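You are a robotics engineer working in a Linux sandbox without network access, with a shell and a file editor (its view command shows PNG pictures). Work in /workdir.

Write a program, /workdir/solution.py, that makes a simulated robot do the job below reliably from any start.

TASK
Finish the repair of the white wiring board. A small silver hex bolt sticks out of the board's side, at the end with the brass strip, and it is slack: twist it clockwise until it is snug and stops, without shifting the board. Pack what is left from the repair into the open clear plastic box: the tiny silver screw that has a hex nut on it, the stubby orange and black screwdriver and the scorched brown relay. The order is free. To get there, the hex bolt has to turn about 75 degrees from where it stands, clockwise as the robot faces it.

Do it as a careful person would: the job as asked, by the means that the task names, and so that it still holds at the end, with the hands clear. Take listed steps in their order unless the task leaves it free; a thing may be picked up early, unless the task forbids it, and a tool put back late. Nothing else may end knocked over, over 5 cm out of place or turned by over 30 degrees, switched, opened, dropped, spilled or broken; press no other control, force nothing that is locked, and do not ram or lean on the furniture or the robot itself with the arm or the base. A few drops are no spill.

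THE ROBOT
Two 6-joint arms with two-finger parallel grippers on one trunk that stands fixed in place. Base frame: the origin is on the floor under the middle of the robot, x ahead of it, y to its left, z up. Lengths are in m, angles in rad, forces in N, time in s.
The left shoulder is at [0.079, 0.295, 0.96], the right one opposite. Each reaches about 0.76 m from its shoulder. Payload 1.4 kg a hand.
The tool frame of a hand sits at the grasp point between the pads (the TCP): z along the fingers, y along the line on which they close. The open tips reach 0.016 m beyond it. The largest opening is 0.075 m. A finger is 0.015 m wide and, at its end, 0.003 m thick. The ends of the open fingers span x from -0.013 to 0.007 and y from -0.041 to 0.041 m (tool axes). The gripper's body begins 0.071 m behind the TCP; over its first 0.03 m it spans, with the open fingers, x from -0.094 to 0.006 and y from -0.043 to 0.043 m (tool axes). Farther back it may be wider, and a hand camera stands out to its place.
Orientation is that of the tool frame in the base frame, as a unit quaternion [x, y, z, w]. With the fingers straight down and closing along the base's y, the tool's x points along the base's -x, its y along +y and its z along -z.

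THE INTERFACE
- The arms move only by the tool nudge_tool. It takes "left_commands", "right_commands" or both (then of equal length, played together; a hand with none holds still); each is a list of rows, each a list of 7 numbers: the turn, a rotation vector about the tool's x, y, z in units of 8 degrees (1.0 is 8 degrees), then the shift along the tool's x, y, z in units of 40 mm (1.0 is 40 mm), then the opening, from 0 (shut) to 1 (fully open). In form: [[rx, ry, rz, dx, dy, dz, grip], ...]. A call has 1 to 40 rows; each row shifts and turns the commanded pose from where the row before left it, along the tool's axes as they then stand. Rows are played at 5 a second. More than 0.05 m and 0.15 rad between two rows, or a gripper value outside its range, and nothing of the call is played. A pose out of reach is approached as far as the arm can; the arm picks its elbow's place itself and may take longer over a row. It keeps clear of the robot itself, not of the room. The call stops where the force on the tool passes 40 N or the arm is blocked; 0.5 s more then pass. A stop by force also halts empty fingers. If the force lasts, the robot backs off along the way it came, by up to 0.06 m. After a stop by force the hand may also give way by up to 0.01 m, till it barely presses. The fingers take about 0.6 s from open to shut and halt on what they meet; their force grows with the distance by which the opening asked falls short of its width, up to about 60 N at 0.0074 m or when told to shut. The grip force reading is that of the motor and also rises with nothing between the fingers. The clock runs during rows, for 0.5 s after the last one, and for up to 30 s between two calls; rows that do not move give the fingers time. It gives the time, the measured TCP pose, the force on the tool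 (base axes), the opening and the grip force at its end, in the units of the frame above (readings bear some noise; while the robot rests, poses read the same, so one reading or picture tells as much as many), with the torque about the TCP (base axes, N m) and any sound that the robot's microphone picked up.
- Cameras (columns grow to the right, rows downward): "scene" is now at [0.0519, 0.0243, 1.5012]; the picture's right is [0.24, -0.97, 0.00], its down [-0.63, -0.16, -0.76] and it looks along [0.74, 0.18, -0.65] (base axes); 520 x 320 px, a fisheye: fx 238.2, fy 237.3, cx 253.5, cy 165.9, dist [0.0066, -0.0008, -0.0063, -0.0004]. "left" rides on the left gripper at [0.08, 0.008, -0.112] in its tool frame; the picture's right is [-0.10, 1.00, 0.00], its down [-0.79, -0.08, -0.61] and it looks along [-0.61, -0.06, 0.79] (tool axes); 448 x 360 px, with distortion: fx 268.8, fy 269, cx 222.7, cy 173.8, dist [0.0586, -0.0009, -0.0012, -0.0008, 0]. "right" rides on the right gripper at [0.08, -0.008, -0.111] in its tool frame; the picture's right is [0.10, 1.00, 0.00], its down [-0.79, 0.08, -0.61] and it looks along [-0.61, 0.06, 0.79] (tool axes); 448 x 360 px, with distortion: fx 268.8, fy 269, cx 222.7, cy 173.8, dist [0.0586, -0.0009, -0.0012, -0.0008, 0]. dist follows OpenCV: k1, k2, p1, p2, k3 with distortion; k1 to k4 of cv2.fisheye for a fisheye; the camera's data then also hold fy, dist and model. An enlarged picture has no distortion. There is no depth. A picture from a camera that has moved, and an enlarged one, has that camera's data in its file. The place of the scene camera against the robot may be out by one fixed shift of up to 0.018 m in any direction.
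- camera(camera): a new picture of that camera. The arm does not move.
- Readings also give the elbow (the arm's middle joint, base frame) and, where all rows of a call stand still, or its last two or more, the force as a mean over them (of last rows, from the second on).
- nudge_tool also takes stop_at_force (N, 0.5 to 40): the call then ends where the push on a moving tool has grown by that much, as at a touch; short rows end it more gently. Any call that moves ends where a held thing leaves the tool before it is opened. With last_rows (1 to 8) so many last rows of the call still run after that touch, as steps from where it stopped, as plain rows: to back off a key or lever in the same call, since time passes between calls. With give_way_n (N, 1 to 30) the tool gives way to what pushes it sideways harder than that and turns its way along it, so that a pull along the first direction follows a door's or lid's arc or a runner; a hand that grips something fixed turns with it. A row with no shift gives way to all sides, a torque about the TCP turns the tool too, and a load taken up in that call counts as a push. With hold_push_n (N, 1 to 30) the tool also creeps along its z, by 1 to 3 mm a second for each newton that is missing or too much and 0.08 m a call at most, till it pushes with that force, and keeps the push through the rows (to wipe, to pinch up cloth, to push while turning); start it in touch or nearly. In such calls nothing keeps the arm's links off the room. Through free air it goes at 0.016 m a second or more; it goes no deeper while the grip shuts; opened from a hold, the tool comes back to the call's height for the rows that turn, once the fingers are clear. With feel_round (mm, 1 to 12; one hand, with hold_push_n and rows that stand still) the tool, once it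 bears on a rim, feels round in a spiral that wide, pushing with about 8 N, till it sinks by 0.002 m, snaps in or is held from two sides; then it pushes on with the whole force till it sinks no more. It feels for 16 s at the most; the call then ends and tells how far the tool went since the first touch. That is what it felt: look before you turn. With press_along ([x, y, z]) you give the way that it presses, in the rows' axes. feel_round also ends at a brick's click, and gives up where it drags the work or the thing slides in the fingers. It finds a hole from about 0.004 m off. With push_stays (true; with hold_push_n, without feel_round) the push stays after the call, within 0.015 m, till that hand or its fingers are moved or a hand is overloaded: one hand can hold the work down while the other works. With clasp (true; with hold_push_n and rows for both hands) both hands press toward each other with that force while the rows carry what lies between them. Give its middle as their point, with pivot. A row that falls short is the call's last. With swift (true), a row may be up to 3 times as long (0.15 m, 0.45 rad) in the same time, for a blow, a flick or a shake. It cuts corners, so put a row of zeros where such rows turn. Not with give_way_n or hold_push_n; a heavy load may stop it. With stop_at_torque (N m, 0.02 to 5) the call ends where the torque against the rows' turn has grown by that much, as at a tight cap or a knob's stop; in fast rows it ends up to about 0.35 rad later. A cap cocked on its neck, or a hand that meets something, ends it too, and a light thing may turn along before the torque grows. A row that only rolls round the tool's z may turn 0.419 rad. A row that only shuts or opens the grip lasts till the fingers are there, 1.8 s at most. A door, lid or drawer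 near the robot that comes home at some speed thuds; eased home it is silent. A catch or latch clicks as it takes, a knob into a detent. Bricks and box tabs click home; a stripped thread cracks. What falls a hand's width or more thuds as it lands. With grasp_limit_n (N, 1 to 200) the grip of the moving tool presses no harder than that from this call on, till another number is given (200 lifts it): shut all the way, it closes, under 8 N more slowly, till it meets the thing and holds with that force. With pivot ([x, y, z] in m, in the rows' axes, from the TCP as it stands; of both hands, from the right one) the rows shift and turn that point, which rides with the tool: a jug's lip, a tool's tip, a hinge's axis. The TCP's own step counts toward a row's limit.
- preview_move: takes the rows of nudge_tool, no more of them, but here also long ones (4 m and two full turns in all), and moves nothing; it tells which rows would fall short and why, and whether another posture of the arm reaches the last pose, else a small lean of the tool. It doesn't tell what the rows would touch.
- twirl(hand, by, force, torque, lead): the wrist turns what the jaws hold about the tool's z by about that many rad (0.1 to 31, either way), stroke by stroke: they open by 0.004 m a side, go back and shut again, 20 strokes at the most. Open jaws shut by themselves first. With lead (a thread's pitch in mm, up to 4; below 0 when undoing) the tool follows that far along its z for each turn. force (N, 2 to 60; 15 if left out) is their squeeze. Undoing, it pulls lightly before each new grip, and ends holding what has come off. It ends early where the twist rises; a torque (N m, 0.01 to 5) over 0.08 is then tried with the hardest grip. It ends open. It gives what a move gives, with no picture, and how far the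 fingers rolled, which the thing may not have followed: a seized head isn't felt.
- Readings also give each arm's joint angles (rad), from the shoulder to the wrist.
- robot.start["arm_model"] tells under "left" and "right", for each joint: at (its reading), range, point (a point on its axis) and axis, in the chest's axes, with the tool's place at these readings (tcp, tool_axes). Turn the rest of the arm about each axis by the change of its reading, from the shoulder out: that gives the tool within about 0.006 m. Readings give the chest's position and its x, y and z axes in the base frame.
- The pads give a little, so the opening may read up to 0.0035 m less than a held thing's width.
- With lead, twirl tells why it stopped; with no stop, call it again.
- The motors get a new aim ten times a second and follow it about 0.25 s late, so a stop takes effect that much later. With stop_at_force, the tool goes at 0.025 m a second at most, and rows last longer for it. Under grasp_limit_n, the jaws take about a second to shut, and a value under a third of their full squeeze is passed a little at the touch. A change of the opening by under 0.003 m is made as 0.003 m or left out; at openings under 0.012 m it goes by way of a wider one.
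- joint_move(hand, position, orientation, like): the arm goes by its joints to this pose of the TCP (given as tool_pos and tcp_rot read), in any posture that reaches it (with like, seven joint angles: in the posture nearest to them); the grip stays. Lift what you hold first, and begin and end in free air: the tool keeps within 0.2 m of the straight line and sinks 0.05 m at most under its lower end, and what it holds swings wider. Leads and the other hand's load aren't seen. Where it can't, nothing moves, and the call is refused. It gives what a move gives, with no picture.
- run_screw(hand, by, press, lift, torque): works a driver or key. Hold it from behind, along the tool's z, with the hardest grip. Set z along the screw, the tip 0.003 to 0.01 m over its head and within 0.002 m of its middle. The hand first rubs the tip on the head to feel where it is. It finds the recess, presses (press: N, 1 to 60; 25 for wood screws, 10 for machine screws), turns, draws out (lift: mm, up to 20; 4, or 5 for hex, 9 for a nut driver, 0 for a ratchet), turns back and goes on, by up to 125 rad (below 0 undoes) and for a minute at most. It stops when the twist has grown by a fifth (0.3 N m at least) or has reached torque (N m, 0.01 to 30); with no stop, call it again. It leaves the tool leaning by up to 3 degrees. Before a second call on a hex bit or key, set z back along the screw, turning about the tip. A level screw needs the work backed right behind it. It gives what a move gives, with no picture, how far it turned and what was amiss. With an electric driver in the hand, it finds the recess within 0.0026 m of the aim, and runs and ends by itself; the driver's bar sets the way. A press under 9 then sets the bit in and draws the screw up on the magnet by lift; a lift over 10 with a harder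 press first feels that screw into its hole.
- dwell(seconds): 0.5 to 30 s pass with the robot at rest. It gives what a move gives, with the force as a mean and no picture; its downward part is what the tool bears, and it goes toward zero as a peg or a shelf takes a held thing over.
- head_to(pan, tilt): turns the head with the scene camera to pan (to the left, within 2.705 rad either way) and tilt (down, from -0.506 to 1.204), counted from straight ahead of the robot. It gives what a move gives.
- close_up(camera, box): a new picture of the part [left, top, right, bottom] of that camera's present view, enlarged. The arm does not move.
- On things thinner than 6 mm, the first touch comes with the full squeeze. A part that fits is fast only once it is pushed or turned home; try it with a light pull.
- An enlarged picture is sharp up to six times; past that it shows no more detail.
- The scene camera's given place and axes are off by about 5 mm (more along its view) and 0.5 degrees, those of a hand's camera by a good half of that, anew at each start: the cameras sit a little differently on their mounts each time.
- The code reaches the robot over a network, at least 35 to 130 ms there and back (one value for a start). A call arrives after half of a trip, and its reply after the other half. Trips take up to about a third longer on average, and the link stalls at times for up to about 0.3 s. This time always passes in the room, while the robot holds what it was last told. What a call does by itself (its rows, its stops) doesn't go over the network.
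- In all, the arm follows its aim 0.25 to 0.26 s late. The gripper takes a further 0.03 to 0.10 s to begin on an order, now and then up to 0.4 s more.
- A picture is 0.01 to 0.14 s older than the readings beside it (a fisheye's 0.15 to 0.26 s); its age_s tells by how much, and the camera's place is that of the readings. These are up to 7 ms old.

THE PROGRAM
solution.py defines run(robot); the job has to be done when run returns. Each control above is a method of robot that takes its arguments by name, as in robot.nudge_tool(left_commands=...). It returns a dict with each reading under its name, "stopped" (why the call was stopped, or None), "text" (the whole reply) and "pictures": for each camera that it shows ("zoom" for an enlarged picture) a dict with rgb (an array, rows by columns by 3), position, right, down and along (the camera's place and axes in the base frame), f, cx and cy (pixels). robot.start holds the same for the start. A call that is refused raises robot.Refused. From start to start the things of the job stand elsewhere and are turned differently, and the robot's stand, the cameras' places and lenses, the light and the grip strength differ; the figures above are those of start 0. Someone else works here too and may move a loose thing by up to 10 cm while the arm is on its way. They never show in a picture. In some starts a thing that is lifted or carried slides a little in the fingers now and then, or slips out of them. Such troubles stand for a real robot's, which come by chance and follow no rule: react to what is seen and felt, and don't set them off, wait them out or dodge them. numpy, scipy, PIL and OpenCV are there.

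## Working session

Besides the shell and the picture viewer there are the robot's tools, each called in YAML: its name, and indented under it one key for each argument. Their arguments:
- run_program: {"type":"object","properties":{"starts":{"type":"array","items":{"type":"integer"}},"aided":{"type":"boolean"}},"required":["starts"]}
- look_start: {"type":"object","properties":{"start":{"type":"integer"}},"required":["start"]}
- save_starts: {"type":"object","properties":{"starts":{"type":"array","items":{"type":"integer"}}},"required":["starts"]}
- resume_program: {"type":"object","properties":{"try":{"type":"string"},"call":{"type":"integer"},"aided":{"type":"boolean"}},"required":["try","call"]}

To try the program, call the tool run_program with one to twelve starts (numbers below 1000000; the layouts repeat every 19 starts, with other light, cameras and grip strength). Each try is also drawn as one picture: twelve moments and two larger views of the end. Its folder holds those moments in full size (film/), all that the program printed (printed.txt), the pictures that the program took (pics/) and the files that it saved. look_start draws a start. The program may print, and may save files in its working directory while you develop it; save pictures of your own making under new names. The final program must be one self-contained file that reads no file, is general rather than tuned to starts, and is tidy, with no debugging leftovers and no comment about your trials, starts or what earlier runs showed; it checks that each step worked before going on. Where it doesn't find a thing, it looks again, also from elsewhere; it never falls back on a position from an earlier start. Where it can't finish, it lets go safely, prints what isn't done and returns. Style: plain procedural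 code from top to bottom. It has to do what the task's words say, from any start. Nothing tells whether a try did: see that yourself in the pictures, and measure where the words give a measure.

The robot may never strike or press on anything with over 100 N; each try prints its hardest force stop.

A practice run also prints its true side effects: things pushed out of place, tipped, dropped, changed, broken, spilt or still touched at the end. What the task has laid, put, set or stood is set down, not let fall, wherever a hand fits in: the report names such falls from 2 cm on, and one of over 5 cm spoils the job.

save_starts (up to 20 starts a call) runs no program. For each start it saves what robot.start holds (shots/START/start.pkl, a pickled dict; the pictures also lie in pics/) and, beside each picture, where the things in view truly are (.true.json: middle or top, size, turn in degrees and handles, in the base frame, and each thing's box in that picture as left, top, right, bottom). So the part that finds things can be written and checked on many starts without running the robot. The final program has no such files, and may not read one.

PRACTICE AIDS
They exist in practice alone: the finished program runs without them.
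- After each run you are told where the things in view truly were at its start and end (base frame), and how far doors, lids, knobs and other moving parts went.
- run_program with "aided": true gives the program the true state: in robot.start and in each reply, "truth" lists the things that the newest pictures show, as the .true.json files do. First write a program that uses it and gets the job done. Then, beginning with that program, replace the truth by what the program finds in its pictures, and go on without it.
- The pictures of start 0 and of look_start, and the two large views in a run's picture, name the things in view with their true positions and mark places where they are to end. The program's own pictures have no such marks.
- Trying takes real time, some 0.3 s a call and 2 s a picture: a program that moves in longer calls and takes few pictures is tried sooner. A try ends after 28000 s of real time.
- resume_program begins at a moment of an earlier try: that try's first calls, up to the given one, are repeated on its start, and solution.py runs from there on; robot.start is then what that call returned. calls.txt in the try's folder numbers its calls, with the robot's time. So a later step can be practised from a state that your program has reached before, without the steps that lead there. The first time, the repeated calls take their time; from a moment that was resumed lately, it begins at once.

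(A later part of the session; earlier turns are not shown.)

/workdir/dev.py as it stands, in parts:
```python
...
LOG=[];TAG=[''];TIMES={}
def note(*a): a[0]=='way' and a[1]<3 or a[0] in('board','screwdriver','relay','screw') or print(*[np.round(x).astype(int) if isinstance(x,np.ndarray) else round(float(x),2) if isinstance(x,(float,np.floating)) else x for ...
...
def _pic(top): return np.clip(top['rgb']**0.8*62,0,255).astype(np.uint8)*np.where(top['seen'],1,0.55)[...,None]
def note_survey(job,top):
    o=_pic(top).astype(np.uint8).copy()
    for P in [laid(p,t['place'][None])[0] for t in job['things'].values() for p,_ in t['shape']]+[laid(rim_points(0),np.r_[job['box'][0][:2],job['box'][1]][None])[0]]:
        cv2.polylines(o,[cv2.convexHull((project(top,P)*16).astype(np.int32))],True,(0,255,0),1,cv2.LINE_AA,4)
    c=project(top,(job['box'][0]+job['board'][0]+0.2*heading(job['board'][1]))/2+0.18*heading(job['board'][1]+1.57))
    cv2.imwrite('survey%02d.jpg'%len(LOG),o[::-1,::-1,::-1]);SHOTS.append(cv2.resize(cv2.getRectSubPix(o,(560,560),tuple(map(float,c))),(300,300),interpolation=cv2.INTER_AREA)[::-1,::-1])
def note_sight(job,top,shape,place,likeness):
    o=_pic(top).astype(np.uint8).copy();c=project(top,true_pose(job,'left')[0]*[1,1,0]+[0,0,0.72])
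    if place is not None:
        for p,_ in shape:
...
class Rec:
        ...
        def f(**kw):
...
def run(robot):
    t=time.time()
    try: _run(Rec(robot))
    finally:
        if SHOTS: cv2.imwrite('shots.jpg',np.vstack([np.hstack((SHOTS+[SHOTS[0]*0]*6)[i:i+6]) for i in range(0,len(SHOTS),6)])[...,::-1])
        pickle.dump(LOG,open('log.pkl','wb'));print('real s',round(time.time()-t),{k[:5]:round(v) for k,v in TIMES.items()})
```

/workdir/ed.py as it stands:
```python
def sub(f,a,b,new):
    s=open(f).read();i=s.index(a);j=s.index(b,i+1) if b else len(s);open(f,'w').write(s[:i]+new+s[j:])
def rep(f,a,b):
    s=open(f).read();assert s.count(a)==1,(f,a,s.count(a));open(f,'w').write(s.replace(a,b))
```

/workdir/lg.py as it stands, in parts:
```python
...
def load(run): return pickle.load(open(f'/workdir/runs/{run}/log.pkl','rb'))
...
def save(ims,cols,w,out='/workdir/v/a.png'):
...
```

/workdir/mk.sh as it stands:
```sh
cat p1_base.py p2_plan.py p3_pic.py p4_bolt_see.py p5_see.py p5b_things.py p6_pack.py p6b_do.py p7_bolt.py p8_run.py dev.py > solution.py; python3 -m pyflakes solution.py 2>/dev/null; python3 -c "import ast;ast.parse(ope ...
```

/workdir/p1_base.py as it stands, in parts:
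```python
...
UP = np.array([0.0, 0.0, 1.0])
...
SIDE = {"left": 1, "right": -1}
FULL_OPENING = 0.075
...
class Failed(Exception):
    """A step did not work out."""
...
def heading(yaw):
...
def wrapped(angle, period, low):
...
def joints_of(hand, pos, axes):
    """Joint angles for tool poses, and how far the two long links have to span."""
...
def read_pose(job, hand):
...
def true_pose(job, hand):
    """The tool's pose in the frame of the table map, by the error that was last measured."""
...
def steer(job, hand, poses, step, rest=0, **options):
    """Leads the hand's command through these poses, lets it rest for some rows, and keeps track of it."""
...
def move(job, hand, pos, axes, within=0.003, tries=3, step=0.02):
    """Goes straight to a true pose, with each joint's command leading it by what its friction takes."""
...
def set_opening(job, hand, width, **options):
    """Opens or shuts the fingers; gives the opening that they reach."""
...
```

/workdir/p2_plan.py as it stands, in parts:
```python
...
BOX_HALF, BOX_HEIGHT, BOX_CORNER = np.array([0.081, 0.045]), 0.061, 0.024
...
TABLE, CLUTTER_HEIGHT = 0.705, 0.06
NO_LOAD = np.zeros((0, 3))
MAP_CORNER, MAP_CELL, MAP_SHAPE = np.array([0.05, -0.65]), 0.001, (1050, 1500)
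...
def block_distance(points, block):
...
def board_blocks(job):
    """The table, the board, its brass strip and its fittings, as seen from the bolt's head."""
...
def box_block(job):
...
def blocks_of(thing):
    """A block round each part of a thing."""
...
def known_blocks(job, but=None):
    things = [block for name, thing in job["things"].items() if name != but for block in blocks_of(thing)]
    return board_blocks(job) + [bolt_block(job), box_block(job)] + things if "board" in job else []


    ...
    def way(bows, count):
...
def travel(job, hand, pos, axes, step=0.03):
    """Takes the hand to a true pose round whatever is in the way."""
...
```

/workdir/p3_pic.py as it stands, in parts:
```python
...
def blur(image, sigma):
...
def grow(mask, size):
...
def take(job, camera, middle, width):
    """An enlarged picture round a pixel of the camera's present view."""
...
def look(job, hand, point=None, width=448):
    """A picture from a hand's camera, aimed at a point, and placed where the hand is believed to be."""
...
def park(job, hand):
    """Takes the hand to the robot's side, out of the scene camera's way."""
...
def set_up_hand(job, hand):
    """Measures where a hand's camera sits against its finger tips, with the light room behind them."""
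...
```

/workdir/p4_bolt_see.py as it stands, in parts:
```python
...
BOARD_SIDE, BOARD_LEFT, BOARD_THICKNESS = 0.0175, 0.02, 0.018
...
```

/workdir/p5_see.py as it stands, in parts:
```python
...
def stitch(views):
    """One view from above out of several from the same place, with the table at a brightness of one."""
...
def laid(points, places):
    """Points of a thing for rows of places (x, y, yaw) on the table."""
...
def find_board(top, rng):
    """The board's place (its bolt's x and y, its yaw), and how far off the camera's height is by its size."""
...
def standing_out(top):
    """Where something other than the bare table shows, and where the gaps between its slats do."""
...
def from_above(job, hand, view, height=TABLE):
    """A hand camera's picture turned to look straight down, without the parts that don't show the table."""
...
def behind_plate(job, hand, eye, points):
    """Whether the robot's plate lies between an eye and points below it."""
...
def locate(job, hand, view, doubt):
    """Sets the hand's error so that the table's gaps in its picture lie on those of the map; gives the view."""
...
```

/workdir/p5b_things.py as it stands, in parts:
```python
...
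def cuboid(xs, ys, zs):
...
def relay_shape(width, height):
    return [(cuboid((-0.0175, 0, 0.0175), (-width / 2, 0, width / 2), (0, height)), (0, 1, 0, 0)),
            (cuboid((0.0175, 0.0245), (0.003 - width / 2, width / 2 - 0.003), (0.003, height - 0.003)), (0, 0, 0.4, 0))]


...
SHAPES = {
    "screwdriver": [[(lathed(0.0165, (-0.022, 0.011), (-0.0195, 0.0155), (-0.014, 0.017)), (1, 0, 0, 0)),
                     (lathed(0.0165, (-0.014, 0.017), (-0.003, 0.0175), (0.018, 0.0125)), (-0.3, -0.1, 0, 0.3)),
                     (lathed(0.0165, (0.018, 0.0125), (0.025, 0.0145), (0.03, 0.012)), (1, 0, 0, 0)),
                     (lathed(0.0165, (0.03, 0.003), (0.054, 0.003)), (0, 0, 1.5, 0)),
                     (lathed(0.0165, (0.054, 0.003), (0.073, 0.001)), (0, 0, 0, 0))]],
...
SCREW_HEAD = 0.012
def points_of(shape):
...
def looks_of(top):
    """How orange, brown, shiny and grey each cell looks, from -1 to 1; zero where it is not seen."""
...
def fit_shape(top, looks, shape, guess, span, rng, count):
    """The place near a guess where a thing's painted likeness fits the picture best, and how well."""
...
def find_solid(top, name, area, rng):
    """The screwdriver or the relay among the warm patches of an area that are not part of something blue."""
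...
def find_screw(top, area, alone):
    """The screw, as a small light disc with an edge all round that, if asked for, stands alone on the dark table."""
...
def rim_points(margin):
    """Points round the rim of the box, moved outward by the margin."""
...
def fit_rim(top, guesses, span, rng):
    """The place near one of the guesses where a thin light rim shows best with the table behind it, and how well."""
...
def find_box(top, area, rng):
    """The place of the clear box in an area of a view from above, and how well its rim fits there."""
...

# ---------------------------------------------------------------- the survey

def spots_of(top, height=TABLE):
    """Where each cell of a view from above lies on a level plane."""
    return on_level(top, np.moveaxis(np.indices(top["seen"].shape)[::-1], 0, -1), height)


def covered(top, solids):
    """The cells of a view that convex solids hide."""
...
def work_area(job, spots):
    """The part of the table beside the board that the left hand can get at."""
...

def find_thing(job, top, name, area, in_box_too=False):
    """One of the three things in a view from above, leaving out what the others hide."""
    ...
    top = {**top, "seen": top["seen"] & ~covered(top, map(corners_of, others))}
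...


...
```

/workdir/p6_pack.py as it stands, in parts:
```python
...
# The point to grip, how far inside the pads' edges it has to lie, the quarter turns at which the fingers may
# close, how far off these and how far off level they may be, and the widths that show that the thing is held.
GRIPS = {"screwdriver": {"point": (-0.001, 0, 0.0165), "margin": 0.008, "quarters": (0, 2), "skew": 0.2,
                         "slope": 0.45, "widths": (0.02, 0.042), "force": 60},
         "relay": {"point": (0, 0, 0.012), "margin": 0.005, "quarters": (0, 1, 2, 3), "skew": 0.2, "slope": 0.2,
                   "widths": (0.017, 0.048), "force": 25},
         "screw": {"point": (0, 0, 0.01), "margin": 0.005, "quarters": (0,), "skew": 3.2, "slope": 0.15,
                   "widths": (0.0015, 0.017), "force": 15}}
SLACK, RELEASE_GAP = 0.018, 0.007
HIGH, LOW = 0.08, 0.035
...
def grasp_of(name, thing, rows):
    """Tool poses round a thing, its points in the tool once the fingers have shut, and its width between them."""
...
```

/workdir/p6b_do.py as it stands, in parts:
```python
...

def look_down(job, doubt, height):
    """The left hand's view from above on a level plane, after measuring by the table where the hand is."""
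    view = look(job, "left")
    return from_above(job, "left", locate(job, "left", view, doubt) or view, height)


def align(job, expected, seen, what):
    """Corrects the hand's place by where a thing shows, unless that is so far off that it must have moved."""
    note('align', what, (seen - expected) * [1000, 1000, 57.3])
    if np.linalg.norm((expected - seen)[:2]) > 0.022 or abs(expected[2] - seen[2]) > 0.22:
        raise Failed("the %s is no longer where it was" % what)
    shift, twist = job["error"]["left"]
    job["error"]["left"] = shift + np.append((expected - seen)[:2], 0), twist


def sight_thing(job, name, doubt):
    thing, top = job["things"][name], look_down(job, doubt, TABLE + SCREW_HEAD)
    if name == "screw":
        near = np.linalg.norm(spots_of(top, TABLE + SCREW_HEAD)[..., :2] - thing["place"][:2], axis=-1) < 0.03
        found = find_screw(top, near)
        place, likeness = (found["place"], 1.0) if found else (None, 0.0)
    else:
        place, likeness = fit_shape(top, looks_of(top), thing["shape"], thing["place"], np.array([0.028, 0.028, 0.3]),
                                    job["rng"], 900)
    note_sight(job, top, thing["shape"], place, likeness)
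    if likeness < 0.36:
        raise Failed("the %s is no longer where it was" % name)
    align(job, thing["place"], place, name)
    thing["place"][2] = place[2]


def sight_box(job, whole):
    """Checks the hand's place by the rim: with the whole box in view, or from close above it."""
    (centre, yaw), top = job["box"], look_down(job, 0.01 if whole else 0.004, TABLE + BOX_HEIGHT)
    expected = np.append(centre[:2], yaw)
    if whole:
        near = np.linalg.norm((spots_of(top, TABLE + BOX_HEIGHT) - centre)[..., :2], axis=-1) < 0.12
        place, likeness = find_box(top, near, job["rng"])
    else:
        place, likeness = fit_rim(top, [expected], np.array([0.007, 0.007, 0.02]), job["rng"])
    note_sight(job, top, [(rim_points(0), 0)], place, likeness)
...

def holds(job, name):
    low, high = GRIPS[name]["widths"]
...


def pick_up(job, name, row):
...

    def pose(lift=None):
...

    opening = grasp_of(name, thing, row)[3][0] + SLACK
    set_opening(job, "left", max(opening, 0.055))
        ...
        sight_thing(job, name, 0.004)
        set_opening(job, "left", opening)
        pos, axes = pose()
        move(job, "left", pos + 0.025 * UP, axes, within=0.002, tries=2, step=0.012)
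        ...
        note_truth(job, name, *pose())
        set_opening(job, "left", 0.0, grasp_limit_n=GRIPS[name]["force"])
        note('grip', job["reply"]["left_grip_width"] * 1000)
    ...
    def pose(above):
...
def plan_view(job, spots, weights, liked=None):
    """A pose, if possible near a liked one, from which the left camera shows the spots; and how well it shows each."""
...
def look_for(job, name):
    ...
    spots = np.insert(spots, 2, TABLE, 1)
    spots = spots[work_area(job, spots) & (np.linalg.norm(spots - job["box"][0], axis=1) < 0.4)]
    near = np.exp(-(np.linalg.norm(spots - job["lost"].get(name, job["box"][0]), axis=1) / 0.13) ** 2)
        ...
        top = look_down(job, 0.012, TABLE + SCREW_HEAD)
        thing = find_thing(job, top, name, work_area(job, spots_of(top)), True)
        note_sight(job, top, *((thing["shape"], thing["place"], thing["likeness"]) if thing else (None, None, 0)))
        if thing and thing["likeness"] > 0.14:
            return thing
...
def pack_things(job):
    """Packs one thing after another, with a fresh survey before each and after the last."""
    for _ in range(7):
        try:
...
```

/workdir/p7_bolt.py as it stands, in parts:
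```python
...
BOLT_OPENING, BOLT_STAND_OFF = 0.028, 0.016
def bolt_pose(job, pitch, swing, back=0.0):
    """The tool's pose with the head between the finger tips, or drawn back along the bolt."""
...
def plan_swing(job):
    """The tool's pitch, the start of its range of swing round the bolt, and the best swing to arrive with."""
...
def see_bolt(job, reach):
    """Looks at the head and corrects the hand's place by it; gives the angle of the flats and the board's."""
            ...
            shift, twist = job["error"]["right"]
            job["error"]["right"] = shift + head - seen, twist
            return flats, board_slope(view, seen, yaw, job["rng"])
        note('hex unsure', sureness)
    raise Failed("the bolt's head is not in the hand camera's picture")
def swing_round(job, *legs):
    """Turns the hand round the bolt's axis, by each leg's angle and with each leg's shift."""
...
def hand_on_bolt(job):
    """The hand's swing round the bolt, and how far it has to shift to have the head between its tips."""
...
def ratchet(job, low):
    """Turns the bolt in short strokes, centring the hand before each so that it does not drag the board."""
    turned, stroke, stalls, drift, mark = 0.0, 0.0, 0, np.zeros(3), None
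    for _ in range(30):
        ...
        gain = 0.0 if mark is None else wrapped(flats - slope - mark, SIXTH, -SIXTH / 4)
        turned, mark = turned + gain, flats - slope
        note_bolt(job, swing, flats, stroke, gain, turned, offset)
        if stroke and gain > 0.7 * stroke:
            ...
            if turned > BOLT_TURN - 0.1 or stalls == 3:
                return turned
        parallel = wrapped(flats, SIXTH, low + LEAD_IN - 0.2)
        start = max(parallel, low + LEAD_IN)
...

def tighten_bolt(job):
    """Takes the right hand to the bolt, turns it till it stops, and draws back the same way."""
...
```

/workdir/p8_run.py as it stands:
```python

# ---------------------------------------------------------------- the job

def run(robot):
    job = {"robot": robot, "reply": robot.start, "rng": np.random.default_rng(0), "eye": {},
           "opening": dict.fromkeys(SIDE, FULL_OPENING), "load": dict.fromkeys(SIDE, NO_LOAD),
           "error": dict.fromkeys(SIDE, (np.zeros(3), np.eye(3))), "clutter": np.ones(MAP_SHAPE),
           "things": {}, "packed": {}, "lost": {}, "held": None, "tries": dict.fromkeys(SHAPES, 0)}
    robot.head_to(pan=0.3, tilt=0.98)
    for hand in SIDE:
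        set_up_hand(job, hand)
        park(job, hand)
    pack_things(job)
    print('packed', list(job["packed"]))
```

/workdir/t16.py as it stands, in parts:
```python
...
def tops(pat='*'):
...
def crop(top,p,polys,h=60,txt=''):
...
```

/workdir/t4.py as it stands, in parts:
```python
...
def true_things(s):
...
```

View /workdir/v/a.png

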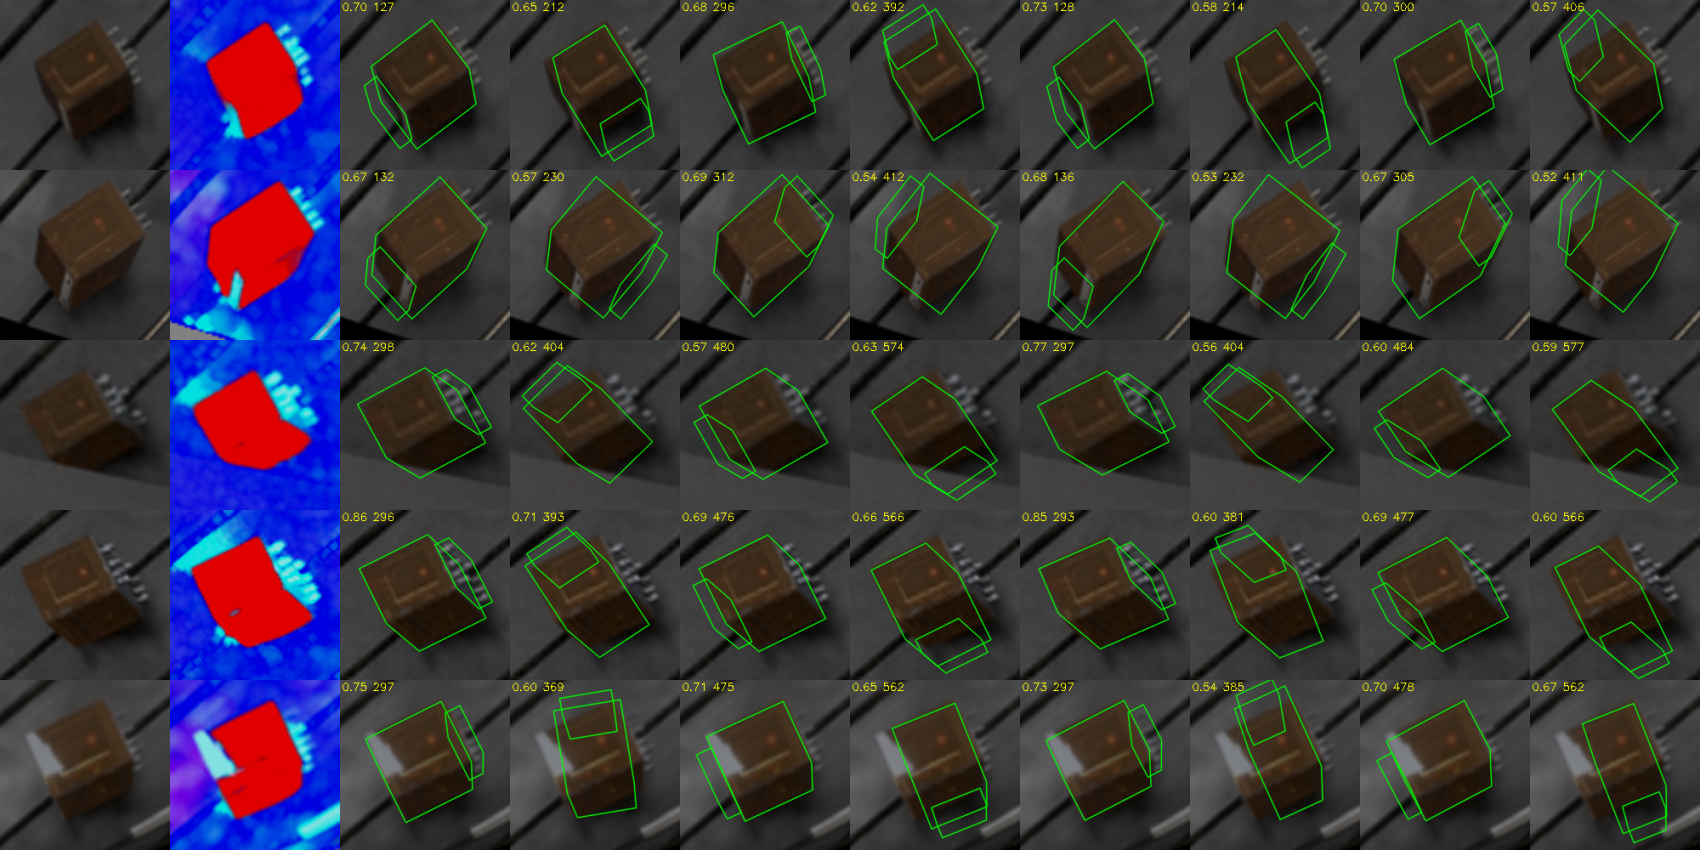

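```bash
cd /workdir && python3 -c "
from t4 import true_things
for s in (0,3,11):
  print(true_things(s)['scorched relay'])
"; cat > t21.py <<'E'
from t16 import *
rng=np.random.default_rng(0)
def shp(w,h,l=0.0175,pin=0.4,pl=0.007):
    return [(cuboid((-l, 0, l), (-w / 2, 0, w / 2), (0, h)), (0, 1, 0, 0)),
            (cuboid((l, l+pl), (0.003 - w / 2, w / 2 - 0.003), (0.003, h - 0.003)), (0, 0, pin, 0))]
V=[(r,i,top,looks_of(top),job['things']['relay']['place'],job['board'][1]) for r,kind,i,top,job,x in tops() if 'relay' in job['things'] and (kind=='survey' and i<30 or kind=='sight' and len(x[0])==2)]
for r,d in pickle.load(open('D.pkl','rb')).items():
    X=spots_of(d['top']);f=find_solid(d['top'],'relay',work_area({'board':d['board']},X),rng)
    V+=[(r,0,d['top'],looks_of(d['top']),f['place'],d['board'][1])]+[(r,1,h[3],looks_of(h[3]),f['place'],d['board'][1]) for h in d['hand'] if h[0].endswith('relay')]
print([(v[0][9:],v[1]) for v in V])
def fits(p,k): return [fit_shape(top,lk,shp(*p),np.r_[pl[:2],y-1.85+k*np.pi],np.array([.01,.01,.3]),rng,200) for r,i,top,lk,pl,y in V]
np.set_printoptions(precision=0)
for p in eval(sys.argv[1]):
    a,b=fits(p,0),fits(p,1);A,B=np.array([o[1] for o in a]),np.array([o[1] for o in b])
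    print(p,'mean %.3f'%A.mean(),'margin',(A-B)*100,'yaw sd %.1f'%np.degrees(np.std([o[0][2]-v[5] for o,v in zip(a,V)])))
save([crop(v[2],[*o[0][:2],.715],[laid(q,o[0][None])[0] for q,_ in shp(*p)],40,'%.2f %.0f'%(o[1],np.degrees(o[0][2]-v[5]))) for v,o in zip(V,a)],10,170)
E
python3 t21.py "[(.028,.022),(.022,.028),(.028,.026),(.026,.028),(.028,.028),(.028,.025,.019),(.028,.028,.019)]"
```

```text
{'name': 'scorched relay', 'centre': [0.697, 0.161, 0.716], 'size': [0.022, 0.028, 0.042], 'yaw': 68.0, 'tilt': 90, 'foot_top_z': [0.705, 0.726], 'box': [254, 196, 264, 206]}
{'name': 'scorched relay', 'centre': [0.465, 0.567, 0.716], 'size': [0.022, 0.028, 0.042], 'yaw': 109.0, 'tilt': 90, 'foot_top_z': [0.705, 0.726]}
{'name': 'scorched relay', 'centre': [0.596, 0.154, 0.716], 'size': [0.022, 0.028, 0.042], 'yaw': 116.0, 'tilt': 90, 'foot_top_z': [0.705, 0.726], 'box': [115, 176, 127, 188]}
[('0', 27), ('0', 72), ('0', 74), ('0', 91), ('0', 94), ('3', 27), ('3', 94), ('3', 97), ('1', 0), ('15', 0), ('2', 0), ('2', 1), ('4', 0), ('4', 1), ('9', 0), ('9', 1), ('10', 0), ('10', 1), ('11', 0), ('11', 1), ('16', 0), ('16', 1), ('3', 0), ('7', 0), ('8', 0)]
(0.028, 0.022) mean 0.712 margin [19.  5.  5.  5.  5. 17.  9.  9. 16. 18. 15.  2. 17.  4. 16.  6. 19.  8. -2.  2.  4.  2. 18. 17. 16.] yaw sd 3.1
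(0.022, 0.028) mean 0.690 margin [18.  3.  4.  4.  4. 16.  2.  3. 16. 19. 16.  2. 16.  4. 15.  6. 19.  8. -3. -1.  5. -1. 17. 19. 17.] yaw sd 2.8
(0.028, 0.026) mean 0.604 margin [16.  2.  4.  3.  5. 15.  4.  4. 15. 17. 12.  2. 13.  3. 14.  6. 17.  7. -1. -2.  4. -2. 16. 15. 14.] yaw sd 5.3
(0.026, 0.028) mean 0.606 margin [18.  2.  4.  3.  4. 15.  1.  3. 16. 17. 14.  2. 14.  3. 15.  6. 18.  8. -2. -6.  5. -4. 16. 16. 14.] yaw sd 5.9
(0.028, 0.028) mean 0.553 margin [16.  1.  3.  2.  5. 13.  0.  1. 14. 16. 13.  2. 13.  2. 13.  6. 16.  8. -1. -8.  4. -3. 14. 14. 13.] yaw sd 6.5
(0.028, 0.025, 0.019) mean 0.547 margin [16.  1.  4.  2.  4. 13. -2. -0. 13. 15. 11.  1. 11.  3. 12.  5. 15.  6. -3. -7.  3. -5. 14. 13. 12.] yaw sd 7.3
(0.028, 0.028, 0.019) mean 0.480 margin [ 16.   1.   2.   1.   3.  12.  -5.  -4.  13.  15.  11.   1.  11.   2.  12.   5.  15.   6.  -1. -10.   4.  -6.  13.  12.  14.] yaw sd 8.3
```

```bash
cd /workdir && sed -i 's/def shp(w,h,l=0.0175,pin=0.4,pl=0.007):/def shp(w,h,l=0.0175,pin=0.4,pl=0.007,br=0):/; s/(0, 0, pin, 0))\]/(0, br, pin, 0))]/' t21.py && python3 t21.py "[(.028,.022,.0175,.4,.007,-.4),(.028,.022,.0175,.8,.007,-.4),(.028,.022,.0175,.8,.005,-.4),(.028,.022,.0175,.8,.005,0),(.028,.022,.0175,.8,.005,-.8),(.028,.022,.018,.7,.0055,-.5)]"
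```

```text
[('0', 27), ('0', 72), ('0', 74), ('0', 91), ('0', 94), ('3', 27), ('3', 94), ('3', 97), ('1', 0), ('15', 0), ('2', 0), ('2', 1), ('4', 0), ('4', 1), ('9', 0), ('9', 1), ('10', 0), ('10', 1), ('11', 0), ('11', 1), ('16', 0), ('16', 1), ('3', 0), ('7', 0), ('8', 0)]
(0.028, 0.022, 0.0175, 0.4, 0.007, -0.4) mean 0.713 margin [17.  5.  3.  5.  3. 15. 13. 13. 14. 17. 13.  1. 16.  4. 15.  5. 18.  7. -3.  4.  3.  7. 16. 16. 14.] yaw sd 3.4
(0.028, 0.022, 0.0175, 0.8, 0.007, -0.4) mean 0.700 margin [18.  9.  8.  8. 10. 17. 22. 22. 16. 19. 17.  5. 17.  7. 17. 10. 20. 10.  4. 12.  9. 14. 19. 19. 17.] yaw sd 3.0
(0.028, 0.022, 0.0175, 0.8, 0.005, -0.4) mean 0.712 margin [18.  6.  6.  6.  6. 18. 21. 20. 16. 18. 16.  3. 16.  6. 15.  7. 19.  9.  2. 12.  6. 13. 18. 17. 16.] yaw sd 3.6
(0.028, 0.022, 0.0175, 0.8, 0.005, 0) mean 0.712 margin [19.  7.  7.  7.  8. 17. 16. 18. 18. 20. 17.  5. 17.  5. 16.  7. 20.  9.  2.  9.  8.  9. 19. 18. 17.] yaw sd 2.8
(0.028, 0.022, 0.0175, 0.8, 0.005, -0.8) mean 0.712 margin [17.  5.  5.  8.  5. 15. 21. 20. 15. 17. 15.  3. 15.  6. 15.  7. 17.  8.  1. 13.  5. 17. 17. 16. 15.] yaw sd 4.1
(0.028, 0.022, 0.018, 0.7, 0.0055, -0.5) mean 0.685 margin [17.  5.  6.  6.  7. 16. 17. 16. 15. 18. 14.  3. 16.  6. 15.  7. 18.  9. -0.  8.  5. 10. 16. 17. 14.] yaw sd 4.4
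```

View /workdir/v/a.png

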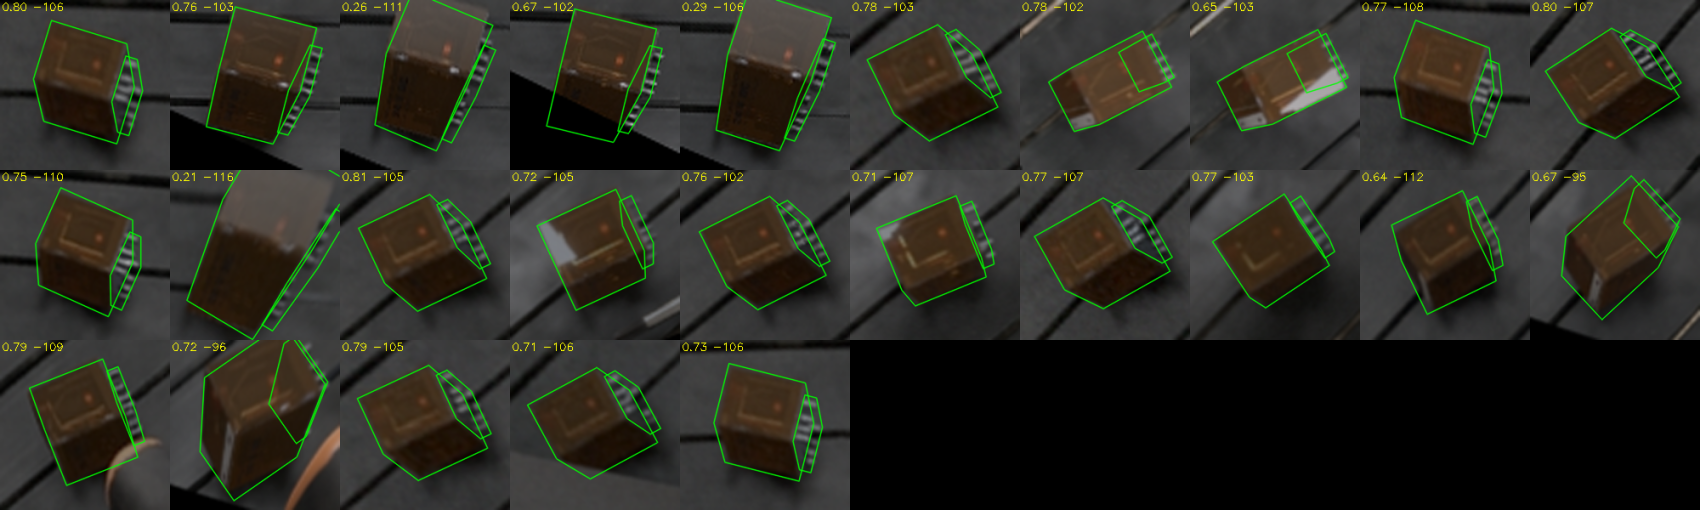

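```bash
cd /workdir && python3 - <<'E'
from ed import *
rep('p5b_things.py','''            (cuboid((0.0175, 0.0245), (0.003 - width / 2, width / 2 - 0.003), (0.003, height - 0.003)), (0, 0, 0.4, 0))]''',
'''            (cuboid((0.0175, 0.0245), (0.003 - width / 2, width / 2 - 0.003), (0.003, height - 0.003)),
             (0, -0.3, 0.85, 0))]''')
sub('p5b_things.py','def find_thing','ZZZ' and None,'''def find_thing(job, top, name):
    """One of the three things in a view from above, near the box and leaving out what the others hide."""
    others = [block for other, thing in job["things"].items() if other != name for block in blocks_of(thing)]
    top = {**top, "seen": top["seen"] & ~covered(top, map(corners_of, others))}
    spots = spots_of(top)
    area = work_area(job, spots) & (np.linalg.norm(spots - job["box"][0], axis=-1) < THINGS_RANGE)
    if name != "screw":
        return find_solid(top, name, area, job["rng"])
    area &= ~covered(top, map(corners_of, board_blocks(job)[1:] + [box_block(job)]))
    return find_screw(top, area, 0.22 if top["pos"][2] > TABLE + 0.4 else 0.1)


def map_table(job):
    """The table from above with the board's and the box's places, turning the head elsewhere if need be."""
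    for pan, tilt in HEAD_AIMS:
        if job["head"] != (pan, tilt):
            job["robot"].head_to(pan=pan, tilt=tilt)
            job["head"] = pan, tilt
        views = [take(job, "scene", (x, y), 100) for y in (110, 200) for x in (130, 220, 310, 400)]
        try:
            if "eye lift" not in job:
                job["eye lift"] = find_board(stitch(views), job["rng"])[1]
            top = stitch([{**view, "pos": view["pos"] + job["eye lift"] * UP} for view in views])
            place = find_board(top, job["rng"])[0]
        except Failed:
            continue
        job["board"] = np.append(place[:2], TABLE + BOARD_THICKNESS / 2), place[2]
        place, likeness = find_box(top, work_area(job, spots_of(top)), job["rng"])
        note('survey', job["eye lift"] * 1000, np.r_[job["board"][0][:2] * 1000, np.degrees(job["board"][1])], 'box', place * [1000, 1000, 57.3], likeness)
        if likeness > 0.4:
            yaw = wrapped(place[2], np.pi, job["box"][1] - np.pi / 2) if "box" in job else place[2]
            job["box"] = np.append(place[:2], TABLE), yaw
            return top
    raise Failed("the head's camera does not show both the wiring board and the clear box")


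def survey(job):
    """Finds the board, the box, the things and all else that is on the table."""
    top = map_table(job)
    job["things"] = {}
    for name in SHAPES:
        thing = None if job["held"] and job["held"]["name"] == name else find_thing(job, top, name)
        if thing:
            job["things"][name] = thing
    note('things', *[x for n, t in job["things"].items() for x in (n, t["place"] * [1000, 1000, 57.3], t["likeness"])])
    note_survey(job, top)
    spots = spots_of(top)
    shaded = behind_plate(job, "left", top["pos"], spots) | ~top["seen"]
    known = covered(top, map(corners_of, known_blocks(job)[1:]))
    table = block_distance(spots - 0.02 * UP, board_blocks(job)[0]) < -0.01
    things, lines = standing_out(top)
    things &= table & ~grow(known, 21) & ~grow(shaded, 31)
    job["clutter"] = MAP_CELL * (ndimage.distance_transform_edt(~things) - ndimage.distance_transform_edt(things))
    job["bare"] = table & ~grow(known | shaded | things, 9)
    job["lines"] = [blur(lines & job["bare"], 4.5) * 3.2, blur(lines & job["bare"], 1.3) * 1.25]
    job["shaded"] = shaded
''')
rep('p5b_things.py','''# ---------------------------------------------------------------- the survey
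''','''# ---------------------------------------------------------------- the survey

HEAD_AIMS = [(0.3, 0.98), (0.1, 0.9), (0.55, 1.05)]
THINGS_RANGE = 0.42

''')
rep('p2_plan.py','if "board" in job else []','if "box" in job else []')
rep('p6_pack.py','''# close, how far off these and how far off level they may be, and the widths that show that the thing is held.''','''# close, how far off these and how far off level they may be, the widths that show that the thing is held, the
# squeeze, and the likeness in a hand's picture from which the thing counts as there and as clearly seen.''')
rep('p6_pack.py','"force": 60}','"force": 60, "there": 0.42, "clear": 0.6}')
rep('p6_pack.py','"force": 25}','"force": 25, "there": 0.2, "clear": 0.55}')
rep('p6_pack.py','"force": 15}','"force": 15, "there": 0.2, "clear": 0.25}')
sub('p6b_do.py','def look_down','def holds','''def look_down(job, doubt, height):
    """The left hand's view from above on a level plane, after measuring by the table where the hand is."""
    view = look(job, "left")
    return from_above(job, "left", locate(job, "left", view, doubt) or view, height)


def sight_thing(job, name, doubt, reach, least):
    """Corrects a thing's place by the hand's picture, if it shows well enough within reach of that place."""
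    thing, top = job["things"][name], look_down(job, doubt, TABLE + SCREW_HEAD)
    if name == "screw":
        near = np.linalg.norm(spots_of(top, TABLE + SCREW_HEAD)[..., :2] - thing["place"][:2], axis=-1) < reach
        found = find_screw(top, near, 0)
        place, likeness = (found["place"], found["likeness"]) if found else (None, 0.0)
    else:
        place, likeness = fit_shape(top, looks_of(top), thing["shape"], thing["place"], np.array([reach, reach, 0.3]),
                                    job["rng"], 900)
    note_sight(job, top, thing["shape"], place, likeness, thing["place"])
    seen = likeness > least and np.abs((place - thing["place"]) / [reach, reach, 0.3]).max() < 0.9
    if seen:
        thing["place"] = place
    return seen


def sight_box(job, whole):
    """Corrects the box's place by its rim: with the whole box in view, or from close above it."""
    (centre, yaw), top = job["box"], look_down(job, 0.01 if whole else 0.004, TABLE + BOX_HEIGHT)
    expected = np.append(centre[:2], yaw)
    if whole:
        near = np.linalg.norm((spots_of(top, TABLE + BOX_HEIGHT) - centre)[..., :2], axis=-1) < 0.12
        place, likeness = find_box(top, near, job["rng"])
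    else:
        place, likeness = fit_rim(top, [expected], np.array([0.007, 0.007, 0.02]), job["rng"])
    place[2] = wrapped(place[2], np.pi, yaw - np.pi / 2)
    note_sight(job, top, [(rim_points(0), 0)], place, likeness, expected)
    if likeness > 0.15 and np.abs((place - expected) / [0.02, 0.02, 0.2]).max() < 1:
        job["box"] = np.append(place[:2], TABLE), place[2]
    elif whole:
        raise Failed("the box is no longer where it was")


def lower(job, pos, axes):
    """Goes gently down to a true pose, eases off if something stops the hand, and gives the height that is left."""
    for _ in range(2):
        move(job, "left", pos, axes, tries=1, step=0.008)
        left = true_pose(job, "left")[0] - pos
        if np.linalg.norm(left) < 0.0025 or left[2] > 0.009:
            break
    if left[2] > 0.004:
        steer(job, "left", [read_pose(job, "left")], 0.008)
    return left[2]


''')
sub('p6b_do.py','''    opening = grasp_of(name''','''        set_opening(job, "left", opening)
        pos, axes = pose()''','''    opening, grip = grasp_of(name, thing, row)[3][0] + SLACK, GRIPS[name]
    set_opening(job, "left", max(opening, 0.055))
    outline = laid(np.vstack([points_of(thing["shape"]), cuboid(*[(-0.02, 0.02)] * 2, [0])]), thing["place"][None])[0]
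    travel(job, "left", *plan_view(job, outline, np.ones(len(outline)), pose(HIGH))[:2])
    if not sight_thing(job, name, 0.012, 0.022, grip["there"]):
        raise Failed("the %s is no longer where it was" % name)
    travel(job, "left", *pose(LOW), step=0.02)
    try:
        sight_thing(job, name, 0.005, 0.01, grip["clear"])
''')
rep('p6b_do.py','grasp_limit_n=GRIPS[name]["force"]','grasp_limit_n=grip["force"]')
rep('p6b_do.py','''        thing = find_thing(job, top, name, work_area(job, spots_of(top)), True)
        note_sight(job, top, *((thing["shape"], thing["place"], thing["likeness"]) if thing else (None, None, 0)))
        if thing and thing["likeness"] > 0.14:''','''        thing = find_thing(job, top, name)
        note_sight(job, top, *((thing["shape"], thing["place"], thing["likeness"]) if thing else (None, None, 0)))
        if thing:''')
rep('p6b_do.py','axis=1) < 0.4)]','axis=1) < THINGS_RANGE)]')
rep('p6b_do.py','range(7)','range(9)')
sub('p7_bolt.py','def tighten_bolt',None,'''def turn_bolt(job):
    """Takes the right hand to the bolt, turns it till it stops, and draws back the same way."""
    pitch, low, swing = plan_swing(job)
    before, axes = bolt_pose(job, pitch, swing, BOLT_STAND_OFF)
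    above = before + [max(0.38 - before[0], 0.0), 0.0, 0.1]
    set_opening(job, "right", 0.04)
    travel(job, "right", above, axes)
    try:
        travel(job, "right", before, axes, step=0.015)
        see_bolt(job, 0.02)
        move(job, "right", *bolt_pose(job, pitch, swing, 0.004), tries=1)
        ratchet(job, low)
    finally:
        set_opening(job, "right", 0.045)
        swing_round(job, (swing - hand_on_bolt(job)[0], -0.008 * heading(job["board"][1])))
        move(job, "right", *bolt_pose(job, pitch, swing, BOLT_STAND_OFF), tries=2)
        travel(job, "right", above, axes, step=0.015)


def tighten_bolt(job):
    """Turns the bolt, starting from what the left hand has learnt about the map, and tries again if need be."""
    job["error"]["right"] = job["error"]["left"][0], np.eye(3)
    for _ in range(3):
        try:
            turn_bolt(job)
        except Failed as trouble:
            print("Trying again, as", trouble)
        park(job, "right")
        survey(job)
        if job["snug"]:
            break
''')
rep('p7_bolt.py','turned, stroke, stalls, drift, mark = 0.0, 0.0, 0, np.zeros(3), None','stroke, stalls, drift, mark = 0.0, 0, np.zeros(3), None')
rep('p7_bolt.py','''        turned, mark = turned + gain, flats - slope
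''','''        turned, mark = job["turned"] + gain, flats - slope
        job["turned"] = turned
''')
rep('p7_bolt.py','''                return turned
''','''                job["snug"] = True
                return
''')
rep('p7_bolt.py','''            job["error"]["right"] = shift + head - seen, twist
''','''            job["error"]["right"] = shift + head - seen, twist
            reach > 0.01 and note('bolt seen', (head - seen) * 1000, sureness)
''')
open('p8_run.py','w').write('''

# ---------------------------------------------------------------- the job

def run(robot):
    job = {"robot": robot, "reply": robot.start, "rng": np.random.default_rng(0), "eye": {}, "head": None,
           "opening": dict.fromkeys(SIDE, FULL_OPENING), "load": dict.fromkeys(SIDE, NO_LOAD),
           "error": dict.fromkeys(SIDE, (np.zeros(3), np.eye(3))), "clutter": np.ones(MAP_SHAPE),
           "things": {}, "packed": {}, "lost": {}, "held": None, "tries": dict.fromkeys(SHAPES, 0),
           "turned": 0.0, "snug": False}
    job["command"] = {hand: read_pose(job, hand) for hand in SIDE}
    for hand in SIDE:
        set_up_hand(job, hand)
        park(job, hand)
    pack_things(job)
    print('packed', list(job["packed"]))
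    if BOLT:
        tighten_bolt(job)
''')
rep('dev.py',"def note_sight(job,top,shape,place,likeness):\n","""TOPS=[]
def _keep(kind,job,top,x):
    import copy
    TOPS.append((kind,len(LOG)-1,{**top,'rgb':top['rgb'].astype(np.float16)},copy.deepcopy({k:job[k] for k in('board','box','things','packed','error','eye','held') if k in job}),x))
MOVES=[]
def note_move(job,hand,goal,wanted,now,lead):
    at=read_pose(job,hand);MOVES.append((len(LOG)-1,hand,at[0]-goal,wanted-now,lead,joints_of(hand,*at)[0]-wanted))
def note_sight(job,top,shape,place,likeness,was=None):
    _keep('sight',job,top,(shape,None if place is None else place.copy(),likeness));note(' saw',likeness,*([(place-was)*[1000,1000,57.3]] if was is not None and place is not None else []))
""")
rep('dev.py',"def note_survey(job,top):\n","def note_survey(job,top):\n    _keep('survey',job,top,None)\n")
rep('dev.py',"pickle.dump(LOG,open('log.pkl','wb'));","pickle.dump(LOG,open('log.pkl','wb'));pickle.dump(TOPS,open('tops.pkl','wb'));pickle.dump(MOVES,open('moves.pkl','wb'));")
rep('dev.py',"LOG=[];","BOLT=__BOLT__\nLOG=[];")
open('mk.sh','w').write('''B=True; [ "$1" = nobolt ] && B=False
cat p1_base.py p2_plan.py p3_pic.py p4_bolt_see.py p5_see.py p5b_things.py p6_pack.py p6b_do.py p7_bolt.py p8_run.py dev.py | sed "s/__BOLT__/$B/" > solution.py; python3 chk.py solution.py
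''')
open('chk.py','w').write('''import ast,sys,builtins,symtable
src=open(sys.argv[1]).read();top=symtable.symtable(src,'x','exec');G={s.get_name() for s in top.get_symbols() if s.is_assigned() or s.is_imported() or s.is_namespace()}|set(dir(builtins));used=set()
def walk(t):
    for s in t.get_symbols():
        if s.is_referenced() and (s.is_global() or t is top):
            used.add(s.get_name())
            if s.get_name() not in G: print('undefined',s.get_name(),'in',t.get_name())
    for c in t.get_children(): walk(c)
walk(top);print('unused',sorted(G-used-set(dir(builtins))-{'run'}),len(src.splitlines()),'lines')
''')
E
sh mk.sh nobolt; df -h /workdir | tail -1; du -sh runs
```

```text
unused ['NM', 'VERB', 'tag'] 1554 lines
/dev/vda        252G  3.0G   79G   4% /
1.1G	runs
```

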